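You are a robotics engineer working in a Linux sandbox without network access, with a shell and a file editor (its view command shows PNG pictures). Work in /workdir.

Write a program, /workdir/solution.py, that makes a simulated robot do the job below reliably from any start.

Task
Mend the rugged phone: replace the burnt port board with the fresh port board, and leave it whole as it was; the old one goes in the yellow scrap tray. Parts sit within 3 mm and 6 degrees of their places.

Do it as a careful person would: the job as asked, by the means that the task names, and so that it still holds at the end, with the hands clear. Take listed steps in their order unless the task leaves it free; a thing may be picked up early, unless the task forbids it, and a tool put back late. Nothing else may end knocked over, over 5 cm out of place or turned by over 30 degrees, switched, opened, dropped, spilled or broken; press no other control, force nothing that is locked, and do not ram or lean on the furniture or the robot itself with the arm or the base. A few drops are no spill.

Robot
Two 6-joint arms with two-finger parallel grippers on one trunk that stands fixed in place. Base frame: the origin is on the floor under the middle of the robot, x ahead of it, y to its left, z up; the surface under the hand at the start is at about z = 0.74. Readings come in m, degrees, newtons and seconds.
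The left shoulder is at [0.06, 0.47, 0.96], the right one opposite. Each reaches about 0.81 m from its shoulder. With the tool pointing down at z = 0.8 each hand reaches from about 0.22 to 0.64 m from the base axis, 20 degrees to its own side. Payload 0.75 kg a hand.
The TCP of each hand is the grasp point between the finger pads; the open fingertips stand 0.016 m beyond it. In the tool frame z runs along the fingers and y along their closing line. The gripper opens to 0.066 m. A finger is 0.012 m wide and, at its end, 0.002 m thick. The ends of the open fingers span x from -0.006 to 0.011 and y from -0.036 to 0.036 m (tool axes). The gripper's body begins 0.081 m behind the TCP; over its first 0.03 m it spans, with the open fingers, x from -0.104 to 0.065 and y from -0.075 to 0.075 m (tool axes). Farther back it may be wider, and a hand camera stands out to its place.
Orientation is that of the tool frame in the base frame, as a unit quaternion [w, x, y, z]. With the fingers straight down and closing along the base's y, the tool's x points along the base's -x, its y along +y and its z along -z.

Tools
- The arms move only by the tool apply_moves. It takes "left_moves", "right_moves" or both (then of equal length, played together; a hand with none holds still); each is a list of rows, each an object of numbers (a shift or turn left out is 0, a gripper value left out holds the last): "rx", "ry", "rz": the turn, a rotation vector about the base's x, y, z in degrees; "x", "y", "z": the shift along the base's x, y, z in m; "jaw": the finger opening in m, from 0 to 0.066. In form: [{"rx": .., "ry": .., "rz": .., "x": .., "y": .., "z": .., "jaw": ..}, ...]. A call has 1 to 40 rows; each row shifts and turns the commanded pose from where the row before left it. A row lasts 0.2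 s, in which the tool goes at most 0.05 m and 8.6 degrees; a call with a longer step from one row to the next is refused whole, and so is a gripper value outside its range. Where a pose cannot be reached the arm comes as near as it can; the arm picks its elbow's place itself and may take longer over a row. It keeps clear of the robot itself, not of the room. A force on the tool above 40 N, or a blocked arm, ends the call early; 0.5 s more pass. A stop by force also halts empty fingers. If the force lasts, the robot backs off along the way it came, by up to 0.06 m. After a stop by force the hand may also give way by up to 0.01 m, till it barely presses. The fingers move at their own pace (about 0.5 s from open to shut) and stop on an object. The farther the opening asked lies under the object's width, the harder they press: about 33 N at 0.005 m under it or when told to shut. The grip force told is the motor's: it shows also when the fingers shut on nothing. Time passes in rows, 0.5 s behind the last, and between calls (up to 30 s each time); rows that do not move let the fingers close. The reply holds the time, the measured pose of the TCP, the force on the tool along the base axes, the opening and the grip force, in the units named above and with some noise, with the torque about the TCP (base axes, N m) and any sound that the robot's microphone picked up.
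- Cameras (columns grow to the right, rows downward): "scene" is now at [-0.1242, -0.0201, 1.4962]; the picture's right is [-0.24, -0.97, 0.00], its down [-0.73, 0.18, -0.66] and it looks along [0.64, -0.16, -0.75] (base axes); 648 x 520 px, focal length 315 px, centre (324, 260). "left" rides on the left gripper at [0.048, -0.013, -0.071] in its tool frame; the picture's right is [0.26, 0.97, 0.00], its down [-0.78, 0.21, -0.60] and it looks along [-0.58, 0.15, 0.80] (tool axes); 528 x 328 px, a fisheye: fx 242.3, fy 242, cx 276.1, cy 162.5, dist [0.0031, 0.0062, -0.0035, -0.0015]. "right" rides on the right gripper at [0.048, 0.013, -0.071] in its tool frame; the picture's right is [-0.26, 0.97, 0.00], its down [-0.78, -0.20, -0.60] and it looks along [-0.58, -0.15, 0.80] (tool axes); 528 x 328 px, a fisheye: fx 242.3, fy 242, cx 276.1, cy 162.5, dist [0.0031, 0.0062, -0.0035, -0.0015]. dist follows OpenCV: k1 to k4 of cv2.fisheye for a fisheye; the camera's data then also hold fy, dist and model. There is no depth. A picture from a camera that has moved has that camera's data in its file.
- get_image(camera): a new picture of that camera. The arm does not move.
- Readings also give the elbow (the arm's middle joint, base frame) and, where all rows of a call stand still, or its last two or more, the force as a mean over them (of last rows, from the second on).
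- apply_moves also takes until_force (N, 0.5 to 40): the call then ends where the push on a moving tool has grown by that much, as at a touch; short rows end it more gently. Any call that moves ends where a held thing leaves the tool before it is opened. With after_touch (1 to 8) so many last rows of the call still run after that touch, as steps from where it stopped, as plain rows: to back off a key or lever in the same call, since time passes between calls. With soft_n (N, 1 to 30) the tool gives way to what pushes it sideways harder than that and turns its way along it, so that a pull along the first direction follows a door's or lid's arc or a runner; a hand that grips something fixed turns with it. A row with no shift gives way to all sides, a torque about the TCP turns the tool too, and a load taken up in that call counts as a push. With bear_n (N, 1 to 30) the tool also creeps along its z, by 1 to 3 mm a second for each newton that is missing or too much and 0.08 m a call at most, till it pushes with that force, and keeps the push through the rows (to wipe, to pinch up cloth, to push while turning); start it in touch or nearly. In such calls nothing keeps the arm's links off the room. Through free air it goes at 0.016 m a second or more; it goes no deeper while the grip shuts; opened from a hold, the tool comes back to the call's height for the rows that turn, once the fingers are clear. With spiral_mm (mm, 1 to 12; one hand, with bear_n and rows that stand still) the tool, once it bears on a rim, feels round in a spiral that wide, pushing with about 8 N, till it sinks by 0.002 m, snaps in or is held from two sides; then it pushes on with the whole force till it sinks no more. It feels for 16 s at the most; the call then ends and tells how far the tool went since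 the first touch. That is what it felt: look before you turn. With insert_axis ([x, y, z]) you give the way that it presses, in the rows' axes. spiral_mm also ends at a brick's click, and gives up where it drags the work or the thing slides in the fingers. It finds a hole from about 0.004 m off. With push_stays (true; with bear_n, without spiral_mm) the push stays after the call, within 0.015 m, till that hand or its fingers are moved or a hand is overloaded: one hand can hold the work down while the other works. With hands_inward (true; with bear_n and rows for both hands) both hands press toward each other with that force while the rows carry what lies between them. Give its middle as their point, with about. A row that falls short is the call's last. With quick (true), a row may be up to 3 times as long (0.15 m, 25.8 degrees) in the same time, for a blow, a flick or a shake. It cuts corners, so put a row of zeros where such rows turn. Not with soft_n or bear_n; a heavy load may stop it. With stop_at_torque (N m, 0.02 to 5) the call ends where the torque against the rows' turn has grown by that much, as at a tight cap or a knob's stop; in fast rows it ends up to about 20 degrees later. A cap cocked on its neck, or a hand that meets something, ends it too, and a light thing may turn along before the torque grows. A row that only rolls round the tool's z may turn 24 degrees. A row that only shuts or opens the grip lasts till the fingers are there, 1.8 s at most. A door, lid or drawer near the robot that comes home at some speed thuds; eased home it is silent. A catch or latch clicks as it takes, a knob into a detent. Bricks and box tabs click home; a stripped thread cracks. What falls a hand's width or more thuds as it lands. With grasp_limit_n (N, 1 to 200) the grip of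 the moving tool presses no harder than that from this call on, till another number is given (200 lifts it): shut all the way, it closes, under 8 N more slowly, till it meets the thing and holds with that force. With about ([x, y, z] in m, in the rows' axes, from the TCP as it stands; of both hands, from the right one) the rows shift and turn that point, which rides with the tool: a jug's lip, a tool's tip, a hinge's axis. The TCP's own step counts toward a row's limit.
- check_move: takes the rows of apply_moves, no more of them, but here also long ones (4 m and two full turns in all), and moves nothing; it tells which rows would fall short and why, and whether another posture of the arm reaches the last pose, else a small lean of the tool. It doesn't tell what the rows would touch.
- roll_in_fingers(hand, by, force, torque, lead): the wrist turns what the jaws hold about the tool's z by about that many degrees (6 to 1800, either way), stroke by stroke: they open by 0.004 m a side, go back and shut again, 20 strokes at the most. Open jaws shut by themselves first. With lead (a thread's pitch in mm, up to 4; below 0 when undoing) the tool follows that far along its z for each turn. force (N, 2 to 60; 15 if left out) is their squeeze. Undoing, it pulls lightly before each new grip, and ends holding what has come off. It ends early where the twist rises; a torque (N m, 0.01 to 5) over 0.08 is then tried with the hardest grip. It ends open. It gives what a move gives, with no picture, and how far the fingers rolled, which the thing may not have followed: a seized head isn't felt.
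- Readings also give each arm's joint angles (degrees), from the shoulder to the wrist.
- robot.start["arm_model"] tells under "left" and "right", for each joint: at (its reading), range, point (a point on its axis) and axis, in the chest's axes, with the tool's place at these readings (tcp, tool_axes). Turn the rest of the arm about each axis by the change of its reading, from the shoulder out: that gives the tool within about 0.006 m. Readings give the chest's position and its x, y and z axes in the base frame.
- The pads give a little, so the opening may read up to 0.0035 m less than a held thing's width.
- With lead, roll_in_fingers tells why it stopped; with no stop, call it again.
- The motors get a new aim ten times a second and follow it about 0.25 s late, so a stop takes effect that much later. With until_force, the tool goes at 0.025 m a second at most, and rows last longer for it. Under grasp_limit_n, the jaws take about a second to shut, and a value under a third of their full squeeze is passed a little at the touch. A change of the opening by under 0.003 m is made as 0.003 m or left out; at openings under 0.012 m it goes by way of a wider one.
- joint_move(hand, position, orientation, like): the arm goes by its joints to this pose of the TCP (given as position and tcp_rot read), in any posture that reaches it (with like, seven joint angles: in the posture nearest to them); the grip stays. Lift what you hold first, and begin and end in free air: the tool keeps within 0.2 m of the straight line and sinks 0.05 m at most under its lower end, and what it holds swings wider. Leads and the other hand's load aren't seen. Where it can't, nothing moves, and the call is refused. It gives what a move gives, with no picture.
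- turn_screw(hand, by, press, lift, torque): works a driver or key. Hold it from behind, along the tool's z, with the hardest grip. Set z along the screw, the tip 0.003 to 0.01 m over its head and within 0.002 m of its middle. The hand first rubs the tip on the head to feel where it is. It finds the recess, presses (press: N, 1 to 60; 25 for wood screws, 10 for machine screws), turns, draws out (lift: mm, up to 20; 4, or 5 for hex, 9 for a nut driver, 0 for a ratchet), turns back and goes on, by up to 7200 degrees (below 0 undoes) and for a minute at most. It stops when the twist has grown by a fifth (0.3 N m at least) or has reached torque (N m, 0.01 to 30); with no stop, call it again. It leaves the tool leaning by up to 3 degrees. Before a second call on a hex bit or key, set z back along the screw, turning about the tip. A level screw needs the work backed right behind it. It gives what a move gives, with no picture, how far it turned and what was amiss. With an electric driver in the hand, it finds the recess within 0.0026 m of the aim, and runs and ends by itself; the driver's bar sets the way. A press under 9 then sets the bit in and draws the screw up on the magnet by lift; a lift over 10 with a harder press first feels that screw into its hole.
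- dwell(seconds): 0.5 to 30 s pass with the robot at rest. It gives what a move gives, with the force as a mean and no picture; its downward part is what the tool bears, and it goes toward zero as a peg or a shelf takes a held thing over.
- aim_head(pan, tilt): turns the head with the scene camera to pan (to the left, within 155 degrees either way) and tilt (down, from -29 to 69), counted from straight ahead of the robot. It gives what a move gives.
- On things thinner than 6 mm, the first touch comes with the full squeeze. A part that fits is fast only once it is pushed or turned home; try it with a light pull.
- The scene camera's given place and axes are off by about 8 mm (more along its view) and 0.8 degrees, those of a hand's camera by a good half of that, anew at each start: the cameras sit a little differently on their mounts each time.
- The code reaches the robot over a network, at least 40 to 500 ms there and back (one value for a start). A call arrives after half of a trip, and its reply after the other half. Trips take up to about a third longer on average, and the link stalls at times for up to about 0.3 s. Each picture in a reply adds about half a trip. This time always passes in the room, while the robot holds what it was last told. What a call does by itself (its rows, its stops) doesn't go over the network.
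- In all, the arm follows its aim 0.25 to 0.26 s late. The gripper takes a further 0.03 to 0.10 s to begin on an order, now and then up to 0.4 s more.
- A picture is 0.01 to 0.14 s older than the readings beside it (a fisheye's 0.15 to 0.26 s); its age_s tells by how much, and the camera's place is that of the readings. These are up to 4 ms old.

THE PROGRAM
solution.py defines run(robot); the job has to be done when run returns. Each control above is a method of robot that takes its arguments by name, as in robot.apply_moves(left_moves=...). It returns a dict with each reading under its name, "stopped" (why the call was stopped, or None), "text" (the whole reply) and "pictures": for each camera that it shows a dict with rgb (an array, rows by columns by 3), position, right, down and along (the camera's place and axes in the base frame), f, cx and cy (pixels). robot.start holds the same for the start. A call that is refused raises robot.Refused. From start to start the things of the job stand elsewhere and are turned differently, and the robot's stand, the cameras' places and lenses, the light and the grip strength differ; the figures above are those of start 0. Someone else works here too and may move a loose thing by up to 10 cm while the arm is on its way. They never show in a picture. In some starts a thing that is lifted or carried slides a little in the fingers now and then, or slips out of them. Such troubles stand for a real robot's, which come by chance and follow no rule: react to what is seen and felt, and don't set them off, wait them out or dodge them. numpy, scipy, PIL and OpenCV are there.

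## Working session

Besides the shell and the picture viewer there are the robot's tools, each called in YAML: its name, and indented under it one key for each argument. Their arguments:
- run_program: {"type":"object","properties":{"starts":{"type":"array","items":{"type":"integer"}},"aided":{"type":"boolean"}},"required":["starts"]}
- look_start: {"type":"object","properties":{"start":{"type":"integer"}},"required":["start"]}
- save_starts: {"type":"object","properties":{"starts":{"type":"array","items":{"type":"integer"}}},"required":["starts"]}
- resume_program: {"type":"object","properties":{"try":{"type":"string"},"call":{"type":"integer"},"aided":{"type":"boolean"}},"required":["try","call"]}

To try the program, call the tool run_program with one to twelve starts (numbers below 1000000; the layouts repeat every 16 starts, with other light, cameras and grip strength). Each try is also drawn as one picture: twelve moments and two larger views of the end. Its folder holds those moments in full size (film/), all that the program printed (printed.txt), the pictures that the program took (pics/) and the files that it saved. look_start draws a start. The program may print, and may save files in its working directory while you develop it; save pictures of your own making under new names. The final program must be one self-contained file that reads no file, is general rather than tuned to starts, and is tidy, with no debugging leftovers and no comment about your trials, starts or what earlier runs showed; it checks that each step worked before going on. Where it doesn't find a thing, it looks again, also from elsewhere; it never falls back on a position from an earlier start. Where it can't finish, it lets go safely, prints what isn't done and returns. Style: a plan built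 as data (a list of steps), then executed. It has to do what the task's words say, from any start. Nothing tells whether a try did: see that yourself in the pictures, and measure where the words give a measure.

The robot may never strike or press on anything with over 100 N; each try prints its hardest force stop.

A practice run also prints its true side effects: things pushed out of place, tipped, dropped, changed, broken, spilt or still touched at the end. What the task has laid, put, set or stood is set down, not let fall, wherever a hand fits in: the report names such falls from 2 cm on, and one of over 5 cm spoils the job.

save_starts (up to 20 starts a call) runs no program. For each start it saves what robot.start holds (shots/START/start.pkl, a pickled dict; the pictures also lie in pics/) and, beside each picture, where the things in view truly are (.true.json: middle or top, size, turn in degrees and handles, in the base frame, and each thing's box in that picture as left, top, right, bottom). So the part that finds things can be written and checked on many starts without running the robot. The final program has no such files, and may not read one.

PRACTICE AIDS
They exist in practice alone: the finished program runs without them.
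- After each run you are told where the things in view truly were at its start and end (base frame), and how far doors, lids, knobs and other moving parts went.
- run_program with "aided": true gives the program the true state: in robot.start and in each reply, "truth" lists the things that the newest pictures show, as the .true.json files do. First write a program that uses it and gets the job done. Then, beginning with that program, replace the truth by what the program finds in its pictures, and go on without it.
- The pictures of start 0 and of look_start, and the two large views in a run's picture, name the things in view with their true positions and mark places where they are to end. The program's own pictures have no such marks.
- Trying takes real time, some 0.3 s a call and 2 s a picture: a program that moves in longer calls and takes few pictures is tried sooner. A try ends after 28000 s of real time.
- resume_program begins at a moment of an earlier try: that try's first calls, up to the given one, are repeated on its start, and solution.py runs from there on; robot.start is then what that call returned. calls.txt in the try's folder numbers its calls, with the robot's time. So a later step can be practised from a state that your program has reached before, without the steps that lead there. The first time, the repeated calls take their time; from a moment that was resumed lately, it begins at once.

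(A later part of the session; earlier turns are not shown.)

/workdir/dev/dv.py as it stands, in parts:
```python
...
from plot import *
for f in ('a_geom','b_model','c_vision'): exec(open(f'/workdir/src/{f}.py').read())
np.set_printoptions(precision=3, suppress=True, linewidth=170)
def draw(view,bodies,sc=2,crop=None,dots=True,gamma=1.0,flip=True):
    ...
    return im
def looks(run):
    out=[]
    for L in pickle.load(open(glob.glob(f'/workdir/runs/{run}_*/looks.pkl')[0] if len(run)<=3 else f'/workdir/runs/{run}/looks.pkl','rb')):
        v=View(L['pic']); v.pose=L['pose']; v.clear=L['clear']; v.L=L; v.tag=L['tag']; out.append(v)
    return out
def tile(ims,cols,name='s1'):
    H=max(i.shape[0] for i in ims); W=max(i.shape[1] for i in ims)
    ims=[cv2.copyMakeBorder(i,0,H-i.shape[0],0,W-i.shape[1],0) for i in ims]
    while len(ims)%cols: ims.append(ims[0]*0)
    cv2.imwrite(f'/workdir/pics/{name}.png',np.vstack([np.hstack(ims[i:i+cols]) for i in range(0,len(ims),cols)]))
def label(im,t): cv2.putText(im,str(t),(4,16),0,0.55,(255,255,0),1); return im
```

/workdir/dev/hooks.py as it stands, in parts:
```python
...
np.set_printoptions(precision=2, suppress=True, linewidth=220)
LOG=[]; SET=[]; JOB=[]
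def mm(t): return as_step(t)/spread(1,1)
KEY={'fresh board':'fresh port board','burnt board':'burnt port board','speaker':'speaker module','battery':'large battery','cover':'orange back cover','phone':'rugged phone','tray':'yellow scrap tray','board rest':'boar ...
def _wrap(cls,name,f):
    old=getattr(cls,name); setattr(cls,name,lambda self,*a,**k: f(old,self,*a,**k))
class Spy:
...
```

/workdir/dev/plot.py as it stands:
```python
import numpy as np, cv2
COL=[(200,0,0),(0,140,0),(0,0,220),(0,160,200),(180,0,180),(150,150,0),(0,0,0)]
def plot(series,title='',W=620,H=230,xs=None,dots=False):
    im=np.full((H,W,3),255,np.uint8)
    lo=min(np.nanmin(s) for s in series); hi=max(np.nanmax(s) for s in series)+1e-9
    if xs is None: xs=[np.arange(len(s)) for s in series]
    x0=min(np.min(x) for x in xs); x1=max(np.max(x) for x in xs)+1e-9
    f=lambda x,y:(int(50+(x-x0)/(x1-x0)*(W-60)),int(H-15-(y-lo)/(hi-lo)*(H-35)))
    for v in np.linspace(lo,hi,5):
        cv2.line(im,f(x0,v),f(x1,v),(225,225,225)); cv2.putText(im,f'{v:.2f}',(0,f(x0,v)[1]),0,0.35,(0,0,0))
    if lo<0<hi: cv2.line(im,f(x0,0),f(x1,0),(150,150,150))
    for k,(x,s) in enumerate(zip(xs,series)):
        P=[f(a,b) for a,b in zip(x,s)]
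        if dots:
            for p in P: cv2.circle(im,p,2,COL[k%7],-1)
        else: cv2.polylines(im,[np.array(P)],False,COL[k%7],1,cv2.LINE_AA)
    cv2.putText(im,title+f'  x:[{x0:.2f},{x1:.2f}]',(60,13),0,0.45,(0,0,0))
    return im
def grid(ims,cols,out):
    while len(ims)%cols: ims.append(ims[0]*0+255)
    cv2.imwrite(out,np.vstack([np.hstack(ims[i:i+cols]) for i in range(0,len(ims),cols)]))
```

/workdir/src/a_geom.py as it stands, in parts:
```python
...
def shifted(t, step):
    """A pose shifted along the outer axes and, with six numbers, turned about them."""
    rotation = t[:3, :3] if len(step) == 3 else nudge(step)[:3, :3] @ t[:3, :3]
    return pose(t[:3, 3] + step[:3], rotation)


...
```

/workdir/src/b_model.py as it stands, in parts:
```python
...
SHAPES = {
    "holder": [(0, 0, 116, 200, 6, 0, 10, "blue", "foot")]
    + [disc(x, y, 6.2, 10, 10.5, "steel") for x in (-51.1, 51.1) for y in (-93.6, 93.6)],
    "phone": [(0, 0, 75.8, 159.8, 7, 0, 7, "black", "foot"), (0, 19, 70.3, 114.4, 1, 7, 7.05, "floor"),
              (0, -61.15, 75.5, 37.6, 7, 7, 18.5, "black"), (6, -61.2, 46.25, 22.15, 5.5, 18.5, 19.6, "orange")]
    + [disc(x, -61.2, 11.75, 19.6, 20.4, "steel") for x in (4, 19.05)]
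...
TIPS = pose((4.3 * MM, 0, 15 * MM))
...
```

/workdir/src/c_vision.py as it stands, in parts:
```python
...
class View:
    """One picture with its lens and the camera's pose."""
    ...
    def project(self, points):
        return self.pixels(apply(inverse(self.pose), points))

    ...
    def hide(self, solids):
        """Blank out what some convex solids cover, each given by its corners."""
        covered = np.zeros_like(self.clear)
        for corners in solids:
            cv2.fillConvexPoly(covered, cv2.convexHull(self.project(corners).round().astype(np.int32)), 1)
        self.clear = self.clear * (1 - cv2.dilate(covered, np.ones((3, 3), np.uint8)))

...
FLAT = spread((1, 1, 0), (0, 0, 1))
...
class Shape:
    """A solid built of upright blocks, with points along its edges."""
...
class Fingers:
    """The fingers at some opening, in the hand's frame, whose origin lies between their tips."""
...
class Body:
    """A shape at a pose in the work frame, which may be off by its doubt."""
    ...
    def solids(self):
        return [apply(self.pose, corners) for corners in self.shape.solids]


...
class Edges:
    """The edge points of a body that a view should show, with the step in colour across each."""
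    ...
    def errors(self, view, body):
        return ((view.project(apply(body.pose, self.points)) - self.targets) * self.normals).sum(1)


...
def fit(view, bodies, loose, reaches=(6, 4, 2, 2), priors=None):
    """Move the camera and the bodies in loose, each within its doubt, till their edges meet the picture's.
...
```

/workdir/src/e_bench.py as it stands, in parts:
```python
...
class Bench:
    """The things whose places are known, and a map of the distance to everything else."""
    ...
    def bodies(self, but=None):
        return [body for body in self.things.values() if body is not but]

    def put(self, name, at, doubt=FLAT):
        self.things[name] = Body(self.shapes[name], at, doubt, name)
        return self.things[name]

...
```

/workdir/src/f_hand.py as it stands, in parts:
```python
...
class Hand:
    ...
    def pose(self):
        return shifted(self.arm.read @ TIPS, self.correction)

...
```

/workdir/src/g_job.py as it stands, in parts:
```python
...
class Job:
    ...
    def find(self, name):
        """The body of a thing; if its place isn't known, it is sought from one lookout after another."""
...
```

run_program:
  starts: [0,3,7,11]
  aided: true

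```text
start 0: the program ran to its end; ended at 42 s after 21 calls; force stops 0; side effects: none; picture: runs/028_start0/film.png
truly, at the start (base frame, m): fresh port board middle [0.36, -0.071, 0.756], turned -150.0 degrees; orange back cover middle [0.5, -0.116, 0.768], turned 180.0 degrees; yellow scrap tray top [0.35, -0.205, 0.744], turned -180.0 degrees; leaflet middle [0.529, -0.468, 0.873], turned 174.0 degrees; yellow scrap tray middle [0.35, -0.205, 0.752], turned -180.0 degrees; rugged phone middle [0.5, -0.135, 0.759], turned 180.0 degrees; board rest middle [0.36, -0.071, 0.746], turned -150.0 degrees
truly, at the end (base frame, m): fresh port board middle [0.36, -0.071, 0.756], turned -150.0 degrees; orange back cover middle [0.5, -0.116, 0.768], turned 180.0 degrees; yellow scrap tray top [0.35, -0.205, 0.744], turned -180.0 degrees; board rest middle [0.36, -0.071, 0.746], turned -150.0 degrees; yellow scrap tray middle [0.35, -0.205, 0.752], turned -180.0 degrees; rugged phone middle [0.5, -0.135, 0.759], turned 180.0 degrees; leaflet middle [0.529, -0.468, 0.873], turned 174.0 degrees
   0.     0.  -179.5]
         refit tray 0.49/241  [-147.3  -69.9  -10.     0.    -0.     0.5]
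         refit tray 0.35/231  [-157.2  -82.   -10.     0.    -0.   -89.7]
         refit tray 0.35/231  [-157.2  -82.   -10.    -0.    -0.    90.3]
         refit tray 0.41/133  [  3.  -26.1 -10.    0.    0.  -89.1]
         refit tray 0.41/133  [  3.  -26.1 -10.    0.   -0.   90.9]
      locate tray False
         refit board rest 1.00/132  [-140.7   63.8  -10.     0.    -0.  -150.2]
         refit board rest 1.00/132  [-140.7   63.8  -10.    -0.    -0.    29.8]
         refit board rest 0.45/146  [-120.3   58.1  -10.     0.    -0.   -60.2]
         refit board rest 0.45/146  [-120.3   58.1  -10.    -0.    -0.   119.8]
         refit board rest 0.51/146  [-155.1  -82.5  -10.     0.    -0.  -179.5]
         refit board rest 0.51/146  [-155.1  -82.5  -10.    -0.    -0.     0.5]
      locate board rest [ 349.7  -65.3  740.    -0.    -0.  -150.4]
      locate fresh board False
   21 #12 L1 find tips [-171.2   -0.5  140.8] dc [-0.  -0.3 -0.1 -0.1 -0.1 -0.3] hold:0.99/280 phon:0.97/328 cove:1.00/345 boar:1.00/131
         refit tray 0.48/264  [-159.9  -83.   -10.     0.    -0.   -89.5]
         refit tray 0.48/264  [-159.9  -83.   -10.    -0.    -0.    90.5]
         refit tray 0.62/260  [-150.   -70.7  -10.     0.    -0.  -179.5]
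         refit tray 0.62/260  [-150.   -70.7  -10.    -0.    -0.     0.5]
         refit tray 0.53/138  [   9.4   36.6  -10.     0.    -0.  -179.8]
         refit tray 0.53/138  [  9.4  36.6 -10.   -0.   -0.    0.2]
      locate tray [ 340.1 -199.4  740.    -0.    -0.  -179.8]
   25 #15 L2 find tips [-171.8   -0.7  141. ] dc [-0.   0.3  0.4 -0.1  0.1  0.1] hold:0.98/283 phon:0.97/336 cove:1.00/348 boar:1.00/130 tray:0.64/260
      locate fresh board False
   33 #18 L3 find tips [-134.2  -58.4  142.4] dc [ 0.6  1.1  2.1 -0.2  0.2 -0.3] hold:0.98/398 phon:0.87/189 cove:0.96/339 boar:1.00/105 tray:0.97/145
         refit fresh board 0.11/131  [-253.1  -17.2  -10.    -0.    -0.   -42.6]
      locate fresh board False
   42 #21 L4 find tips [-148.    52.   135.7] dc [ 0.4 -0.1 -2.9 -0.5  0.1  0.1] hold:0.99/364 phon:0.98/321 cove:0.99/197 boar:1.00/146 tray:0.50/204
         refit fresh board 0.94/127  [-140.9   64.1    2.    -0.     0.    29.8]
         refit fresh board 0.15/118  [-156.7   64.1   -6.1   -0.     0.    98. ]
      locate fresh board [349.9 -64.6 752.    0.    0.   29.6]
The phone is mended, and the burnt board lies in the tray.

start 3: the program ran to its end; ended at 379 s after 144 calls; force stops 0; side effects: none; picture: runs/028_start3/film.png
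truly, at the start (base frame, m): fresh port board middle [0.418, -0.067, 0.756], turned 163.0 degrees; orange back cover middle [0.55, -0.166, 0.768], turned 180.0 degrees; yellow scrap tray top [0.4, -0.255, 0.744], turned -180.0 degrees; board rest middle [0.418, -0.067, 0.746], turned 163.0 degrees; yellow scrap tray middle [0.4, -0.255, 0.752], turned -180.0 degrees; rugged phone middle [0.55, -0.185, 0.759], turned 180.0 degrees; leaflet middle [0.571, -0.526, 0.873], turned -172.0 degrees
truly, at the end (base frame, m): fresh port board middle [0.418, -0.067, 0.756], turned 163.0 degrees; orange back cover middle [0.55, -0.166, 0.768], turned 180.0 degrees; yellow scrap tray top [0.4, -0.255, 0.744], turned -180.0 degrees; rugged phone middle [0.55, -0.185, 0.759], turned 180.0 degrees; yellow scrap tray middle [0.4, -0.255, 0.752], turned -180.0 degrees; leaflet middle [0.571, -0.526, 0.873], turned -172.0 degrees; board rest middle [0.418, -0.067, 0.746], turned 163.0 degrees
6. ]
         refit board rest 0.27/146  [  -7.3 -276.9  -10.     0.    -0.   174. ]
         refit board rest 0.38/146  [  -9.5 -279.5  -10.    -0.     0.  -170.3]
         refit board rest 0.38/146  [  -9.5 -279.5  -10.     0.     0.     9.7]
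      locate board rest False
      locate fresh board False
  353 #134 L43 find tips [-173.7  100.8  189.6] dc [-0.8  0.6  0.9 -0.3  0.8 -0. ] hold:0.98/372 phon:0.98/278 cove:0.99/394 tray:0.69/259
         refit board rest 1.00/146  [-133.1  118.2  -10.     0.    -0.   162.7]
         refit board rest 1.00/146  [-133.1  118.2  -10.     0.     0.   -17.3]
         refit board rest 0.43/146  [-114.4  128.   -10.     0.    -0.    72.8]
         refit board rest 0.43/146  [-114.4  128.   -10.     0.     0.  -107.2]
         refit board rest 0.00/2  [-145.6  -80.4  -10.    -0.     0.  -178.1]
         refit board rest 0.00/2  [-145.6  -80.4  -10.     0.     0.     1.9]
      locate board rest [426.7 -62.5 740.    0.   -0.  162.9]
      locate fresh board False
  362 #137 L44 find tips [ 12.1 -82.7 188.1] dc [ 2.6 -1.2 -2.5  0.5 -1.1  0.3] hold:0.99/202 phon:0.88/229 cove:1.00/226
         refit board rest 0.52/146  [ 285.6 -163.3  -10.     0.     0.   -89.7]
         refit board rest 0.52/146  [ 285.6 -163.3  -10.     0.    -0.    90.3]
         refit board rest 0.34/146  [ -23.2 -280.1  -10.    -0.     0.  -172.2]
         refit board rest 0.34/146  [ -23.2 -280.1  -10.     0.     0.     7.8]
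         refit board rest 0.41/146  [  -7.9 -293.6  -10.     0.     0.  -106.6]
         refit board rest 0.41/146  [  -7.9 -293.6  -10.     0.    -0.    73.4]
      locate board rest False
      locate fresh board False
  370 #140 L45 find tips [-72.3 -98.1 191.2] dc [-2.1  1.3 -0.6 -0.1 -0.6 -0.5] hold:0.97/376 phon:0.85/357 cove:0.88/279 tray:0.89/62
         refit board rest 0.59/107  [ 149.9 -272.2  -10.     0.     0.   -77.9]
         refit board rest 0.56/107  [ 149.5 -272.3  -10.     0.    -0.   101.9]
         refit board rest 0.61/94  [   3.  -291.3  -10.     0.     0.   -74. ]
         refit board rest 0.61/94  [   3.  -291.3  -10.     0.    -0.   106. ]
         refit board rest 0.60/108  [ 131.5 -259.9  -10.    -0.     0.  -172.5]
         refit board rest 0.60/108  [ 131.5 -259.9  -10.     0.     0.     7.5]
      locate board rest [ 562.6 -470.7  740.     0.    -0.   -74. ]
      locate fresh board False
find the tray and the fresh board: the fresh board can't be found
Not done: find the tray and the fresh board.

start 7: the program ran to its end; ended at 75 s after 30 calls; force stops 0; side effects: none; picture: runs/028_start7/film.png
truly, at the start (base frame, m): fresh port board middle [0.329, -0.042, 0.756], turned -175.0 degrees; orange back cover middle [0.5, -0.116, 0.768], turned 180.0 degrees; yellow scrap tray top [0.35, -0.205, 0.744], turned -180.0 degrees; board rest middle [0.329, -0.042, 0.746], turned -175.0 degrees; leaflet middle [0.536, -0.478, 0.873], turned 173.0 degrees; yellow scrap tray middle [0.35, -0.205, 0.752], turned -180.0 degrees; rugged phone middle [0.5, -0.135, 0.759], turned 180.0 degrees
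truly, at the end (base frame, m): fresh port board middle [0.329, -0.042, 0.756], turned -175.0 degrees; orange back cover middle [0.5, -0.116, 0.768], turned 180.0 degrees; yellow scrap tray top [0.35, -0.205, 0.744], turned -180.0 degrees; board rest middle [0.329, -0.042, 0.746], turned -175.0 degrees; yellow scrap tray middle [0.35, -0.205, 0.752], turned -180.0 degrees; rugged phone middle [0.5, -0.135, 0.759], turned 180.0 degrees
 -0.  -127.9]
         refit board rest 0.15/146  [-121.1 -262.4  -10.    -0.    -0.    52.1]
      locate board rest [ 347.3  -39.4  740.    -0.    -0.  -177.3]
      locate fresh board False
   40 #18 L3 find tips [-135.7  -68.8  141.3] dc [-1.6 -1.6  2.  -0.2  0.1 -0.1] hold:0.95/394 phon:0.84/159 cove:1.00/326 tray:0.98/149 boar:1.00/55
         refit fresh board 0.06/99  [-253.3  -36.7  -10.     0.    -0.   -41.7]
         refit fresh board 0.15/54  [-280.4  -30.3  -10.     0.     0.  -168.3]
      locate fresh board False
   50 #21 L4 find tips [-144.    48.   137.7] dc [ 4.9  3.5 -2.2 -0.7  0.3 -0.1] hold:0.98/368 phon:0.98/319 cove:1.00/214 tray:0.67/205 boar:1.00/71
      locate fresh board False
   58 #24 L5 find tips [-175.7   -7.2  193. ] dc [-3.2 -0.4  1.8  0.9 -0.2  0.2] hold:0.99/422 phon:0.97/336 cove:1.00/353 tray:0.83/278 boar:1.00/122
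      locate fresh board False
   65 #27 L6 find tips [-70.  -12.1 185.9] dc [-0.5 -6.6 -2.8 -0.2 -1.3  0.2] hold:0.99/402 phon:0.96/335 cove:0.93/329 tray:0.98/90
         refit board rest 0.35/143  [   2.4 -273.   -10.     0.    -0.   171.6]
         refit board rest 0.35/143  [   2.4 -273.   -10.     0.     0.    -8.4]
         refit board rest 0.51/146  [-132.4 -269.7  -10.     0.     0.   -90.5]
         refit board rest 0.51/146  [-132.4 -269.7  -10.     0.    -0.    89.5]
         refit board rest 0.12/146  [   2.4 -278.6  -10.     0.     0.    30.3]
         refit board rest 0.12/146  [   2.4 -278.6  -10.    -0.     0.  -149.7]
      locate board rest False
      locate fresh board False
   74 #30 L7 find tips [-174.    98.3  195.4] dc [ 2.5  4.9  4.   0.8  1.7 -0.1] hold:0.99/343 phon:0.99/174 cove:0.98/376 tray:0.60/259
         refit board rest 0.20/146  [-105.4   13.9  -10.     0.     0.     0.3]
         refit board rest 0.20/146  [-105.4   13.9  -10.    -0.     0.  -179.7]
         refit board rest 0.00/12  [-146.9  -80.1  -10.    -0.     0.  -175.7]
         refit board rest 0.00/12  [-146.9  -80.1  -10.     0.     0.     4.3]
         refit board rest 0.26/146  [-104.9   93.7  -10.     0.     0.    -3.8]
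         refit board rest 0.26/146  [-104.9   93.7  -10.     0.    -0.   176.2]
      locate board rest False
         refit fresh board 0.96/134  [-170.9   92.3  -10.     0.     0.     5.2]
         refit fresh board 0.36/131  [-193.9   90.4  -10.    -0.     0.  -174.8]
      locate fresh board [348.4 -40.7 740.   -0.   -0.    2.9]
The phone is mended, and the burnt board lies in the tray.

start 11: the program ran to its end; ended at 43 s after 18 calls; force stops 0; side effects: none; picture: runs/028_start11/film.png
truly, at the start (base frame, m): fresh port board middle [0.323, -0.102, 0.756], turned 168.0 degrees; orange back cover middle [0.5, -0.116, 0.768], turned 180.0 degrees; yellow scrap tray top [0.35, -0.205, 0.744], turned -180.0 degrees; leaflet middle [0.501, -0.423, 0.873], turned 165.0 degrees; board rest middle [0.323, -0.102, 0.746], turned 168.0 degrees; yellow scrap tray middle [0.35, -0.205, 0.752], turned -180.0 degrees; rugged phone middle [0.5, -0.135, 0.759], turned 180.0 degrees
truly, at the end (base frame, m): fresh port board middle [0.323, -0.102, 0.756], turned 168.0 degrees; orange back cover middle [0.5, -0.116, 0.768], turned 180.0 degrees; yellow scrap tray top [0.35, -0.205, 0.744], turned -180.0 degrees; board rest middle [0.323, -0.102, 0.746], turned 168.0 degrees; yellow scrap tray middle [0.35, -0.205, 0.752], turned -180.0 degrees; rugged phone middle [0.5, -0.135, 0.759], turned 180.0 degrees; leaflet middle [0.501, -0.423, 0.873], turned 165.0 degrees
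 -0. ] hold:0.98/401 phon:0.98/335 cove:1.00/333
         refit tray 0.71/220  [-152.5  -69.1  -10.    -0.     0.  -179.6]
         refit tray 0.71/220  [-152.5  -69.1  -10.     0.     0.     0.4]
         refit tray 0.46/231  [-142.6  -79.2  -10.     0.     0.   -89.9]
         refit tray 0.46/231  [-142.6  -79.2  -10.     0.    -0.    90.1]
         refit tray 0.30/128  [  0.6 -25.4 -10.    0.    0.  -93.8]
         refit tray 0.30/128  [  0.6 -25.4 -10.    0.   -0.   86.2]
      locate tray [ 346.9 -209.3  740.    -0.     0.  -179.6]
         refit board rest 0.16/146  [-166.8 -246.2  -10.     0.     0.   -91.5]
         refit board rest 0.16/146  [-166.8 -246.2  -10.     0.    -0.    88.5]
         refit board rest 0.43/146  [-155.7 -195.   -10.     0.     0.   -98.4]
         refit board rest 0.43/146  [-155.7 -195.   -10.     0.    -0.    81.6]
         refit board rest 0.00/0  [-149.4  -72.5  -10.     0.    -0.   179.9]
         refit board rest 0.00/0  [-149.4  -72.5  -10.     0.     0.    -0.1]
      locate board rest False
      locate fresh board False
   23 #12 L1 find tips [-171.2   -2.6  140.7] dc [-0.3 -1.3 -0.   0.1  0.2 -0.1] hold:0.98/292 phon:0.95/325 cove:1.00/353 tray:0.64/264
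         refit board rest 0.44/146  [-146.5 -201.5  -10.     0.    -0.   -88.7]
         refit board rest 0.44/146  [-146.5 -201.5  -10.    -0.    -0.    91.3]
         refit board rest 0.00/2  [-143.9  -74.6  -10.     0.    -0.  -179.8]
         refit board rest 0.00/2  [-143.9  -74.6  -10.    -0.    -0.     0.2]
         refit board rest 1.00/112  [-178.4   31.2  -10.     0.    -0.   -11.4]
         refit board rest 1.00/112  [-178.4   31.2  -10.    -0.    -0.   168.6]
      locate board rest [ 321.2 -108.4  740.     0.     0.   -11.6]
      locate fresh board False
   32 #15 L2 find tips [-134.7  -55.4  141.2] dc [-0.6  2.4  1.  -0.1  0.3 -0.2] hold:0.93/350 phon:0.75/206 cove:0.96/343 tray:0.99/136 boar:1.00/124
         refit fresh board 0.09/107  [-251.6  -13.2  -10.    -0.    -0.   -38. ]
      locate fresh board False
   42 #18 L3 find tips [-145.4   50.1  138.7] dc [ 1.4 -0.6 -1.  -0.5 -0.1  0. ] hold:0.98/372 phon:0.98/313 cove:0.99/235 tray:0.58/208 boar:1.00/146
         refit fresh board 0.98/115  [-178.2   32.1    2.    -0.     0.   -11.4]
         refit fresh board 0.72/58 askew [-199.2   33.2   -8.6  -29.5   10.2  170.5]
      locate fresh board [ 321.5 -107.4  752.    -0.    -0.   -11.6]
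The phone is mended, and the burnt board lies in the tray.
```

```bash
cd /workdir; python3 - <<'E'
s=open('dev/dv.py').read()
a=s.index('def looks(run):'); b=s.index('def tile(')
s=s[:a]+'''SH={n:Shape(b) for n,b in SHAPES.items()}
def looks(run,idx=None):
    out=[]; D=pickle.load(open(glob.glob(f'/workdir/runs/{run}_*/looks.pkl')[0] if len(run)<=3 else f'/workdir/runs/{run}/looks.pkl','rb'))
    for i,L in enumerate(D['looks']):
        if idx is not None and i not in idx and i-len(D['looks']) not in idx: continue
        pic=dict(L['pic']); pic['rgb']=cv2.imdecode(pic['rgb'],1)
        v=View(pic); v.pose=L['pose']; v.L=L; v.D=D; v.tag=f"{run} L{i} {L['tag']}"; v.i=i
        v.hand=shifted(L['read']@TIPS,L['correction']); v.hide(Body(Fingers(L['width']),v.hand).solids())
        b=v.bench=Bench(); b.clearance,b.middle=D['clearance'],L['middle']
        for n,(at,d) in L['things'].items(): b.put(n,at,d)
        out.append(v)
    return out
def show(V,cols=2,sc=1.8,name='s1',**k): tile([label(draw(v,v.bench.bodies(),sc=sc,**k),v.tag) for v in V],cols,name)
'''+s[b:]
s=s.replace("('a_geom','b_model','c_vision')","('a_geom','b_model','c_vision','d_arm','e_bench','f_hand')")
open('dev/dv.py','w').write(s)
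s=open('dev/hooks.py').read()
s=s.replace("LOG=[]; SET=[]; JOB=[]","""LOG=[]; SET=[]; JOB=[]
_print=print; _file=open('log.txt','w')
def print(*a):
    _print(*a,file=_file,flush=True)
    if traceback.extract_stack()[-2].name in('do','run') : _print(*[str(x)[:150] for x in a])""")
open('dev/hooks.py','w').write(s)
E
cat > /tmp/v.py <<'E'
exec(open('/workdir/dev/dv.py').read())
show(looks('028_start0',[2])+looks('028_start3',[1])+looks('028_start7',[-1])+looks('028_start11',[0]))
E
python3 /tmp/v.py; head -8 runs/028_start7/printed.txt
```

```text
== make the arms ready (t=0, call 0)
== calibrate the hand's camera (t=5, call 3)
      mount True [-0.9 -2.3 -2.2  0.2  0.2 -0. ]
== find the phone (t=6, call 5)
      match_phone [ 514.9 -139.1  760.2   -1.7   -0.5   -2.2]
      match_phone [ 494.8 -155.6  735.    -3.4    2.1    1.3]
== find the tray and the fresh board (t=12, call 8)
   12 #9 L0 survey tips [-120.2    3.6  207.4] dc [ 0.1  0.   0.   0.  -0.   0. ] hold:0.99/444 phon:0.99/334 cove:1.00/353
```

View /workdir/pics/s1.png

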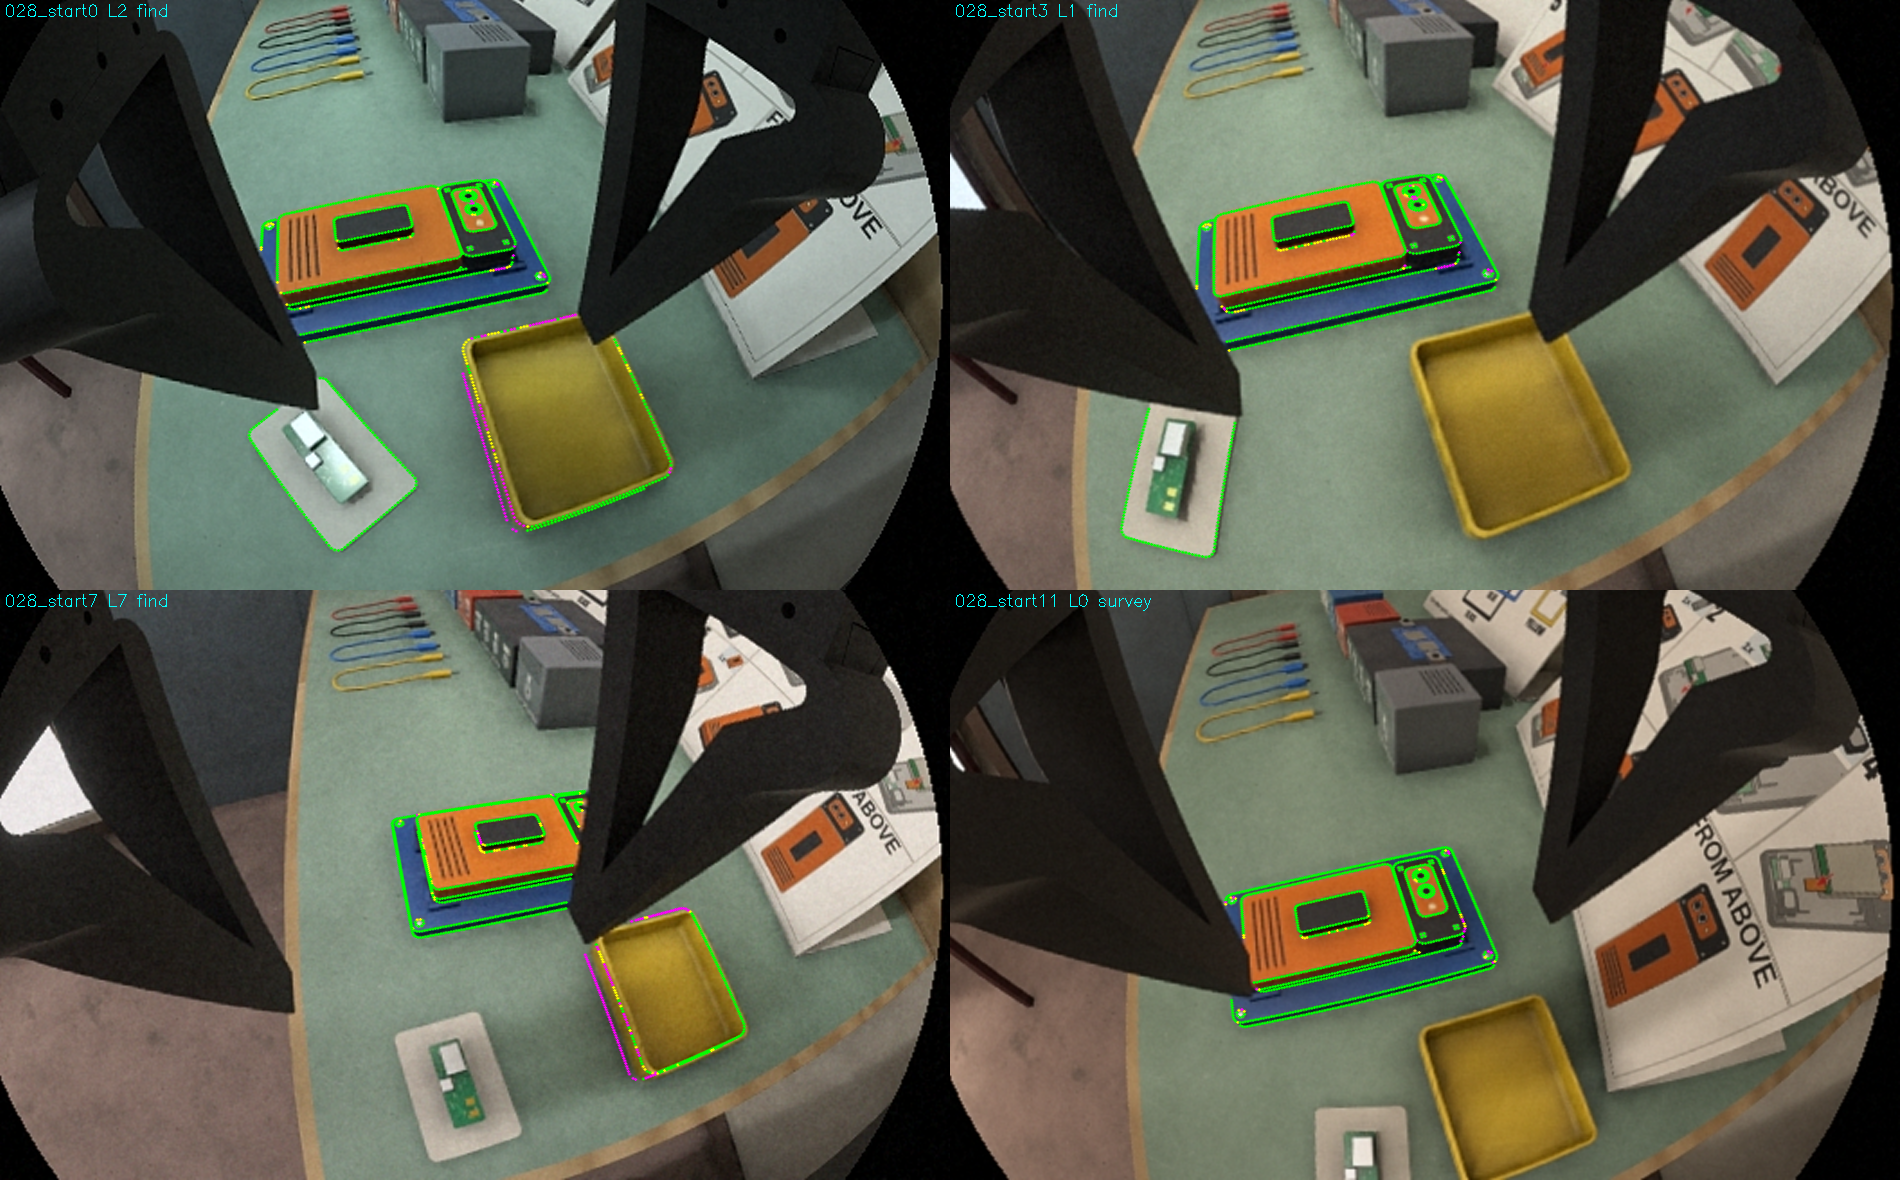

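```bash
cd /workdir; cat > /tmp/v.py <<'E'
exec(open('/workdir/dev/dv.py').read())
V=[v for r in ('028_start0','028_start3','028_start7','028_start11') for v in looks(r,range(2,8)) if 'tray' in v.bench.things]
def mk(w,l,r,h,fw,fl):
    return Shape([(0,0,w,l,r,h-0.1,h,'yellow','hollow'),(0,0,fw,fl,r-1,0,0.1,'yellow','hollow'),(0,0,fw,fl,r-1,0,4,'yellow','plain')]
      +[(0,y*(fl/2-1.5),fw-5,3,1.5,0,h-2,'yellow','plain') for y in(-1,1)]+[(x*(fw/2-1.5),0,3,fl-5,1.5,0,h-2,'yellow','plain') for x in(-1,1)]
      +[(0,y*(l/2-2.5),w-6,5,2.5,h-2,h,'yellow','plain') for y in(-1,1)]+[(x*(w/2-2.5),0,5,l-6,2.5,h-2,h,'yellow','plain') for x in(-1,1)])
def score(p):
    S=mk(*p); out=[]
    for v in V[::2]:
        b=v.bench.things['tray']; b.shape=S; at=b.pose
        m=fit(v,v.bench.bodies(),{b:3*FLAT},(3,2))[b]; e=Edges(v,b,v.bench.bodies()); e.find(v,3); er=e.errors(v,b)
        out.append((np.exp(-er**2/1.0)*(e.weights>0)).mean()); b.pose=at
    return np.mean(out)
p=np.array([108,88,7,25,104,84.]); best=score(p); print(len(V),best)
for st in (2,1,0.5):
  for it in range(2):
    for k in range(6):
        for d in(-st,st):
            while True:
                q=p.copy(); q[k]+=d; s=score(q)
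                if s>best+1e-3: p,best=q,s
                else: break
  print(p,best)
for v in V:
    b=v.bench.things['tray']; b.shape=mk(*p); print('%.2f'%fit(v,v.bench.bodies(),{b:3*FLAT},(3,2))[b].share,end=' ')
show(V[::5][:4])
E
python3 /tmp/v.py
```

```text
17 0.6518005543665307
[106.  90.   7.  25. 104.  82.] 0.7897767656480443
[106.  90.   7.  25. 103.  82.] 0.7934877710857706
[106.   90.    7.   25.  103.   82.5] 0.7957579643974473
0.98 0.99 0.91 0.97 0.99 0.85 0.97 0.98 0.89 0.94 1.00 0.85 0.89 0.84 0.84 0.99 0.61 
```

```bash
cd /workdir; cat >> /tmp/v.py <<'E'
for q in ([106,90,7,25,103,82.5],[108,88,7,25,103,83],[110,90,8,25,103,83],[109,89,8,24.5,103,83],[107,87,7,25,102,82],[106,86,7,25,102,82]): print(q,score(np.array(q,float)))
for v in V:
    b=v.bench.things['tray']; b.shape=mk(110,90,8,25,103,83); fit(v,v.bench.bodies(),{b:3*FLAT},(3,2))
ims=[]
for v in V[::4][:4]:
    c=v.project(v.bench.things['tray'].pose[:3,3]); x,y=np.clip(c,(90,80),(438,248))
    ims.append(draw(v,v.bench.bodies(),sc=5,crop=(x-90,y-80,x+90,y+80)))
tile(ims,2)
E
sed -i 's/^for st in (2,1,0.5):/for st in ():/' /tmp/v.py; python3 /tmp/v.py
```

```text
17 0.6518005543665307
0.97 0.80 0.88 0.94 0.79 0.67 0.44 0.98 0.87 0.86 0.65 0.69 0.94 0.99 0.66 0.69 0.58 [106, 90, 7, 25, 103, 82.5] 0.7834581882156648
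[108, 88, 7, 25, 103, 83] 0.6786678510837857
[110, 90, 8, 25, 103, 83] 0.7531487029816287
[109, 89, 8, 24.5, 103, 83] 0.7227867333151067
[107, 87, 7, 25, 102, 82] 0.705126465193202
[106, 86, 7, 25, 102, 82] 0.7410568227982773
```

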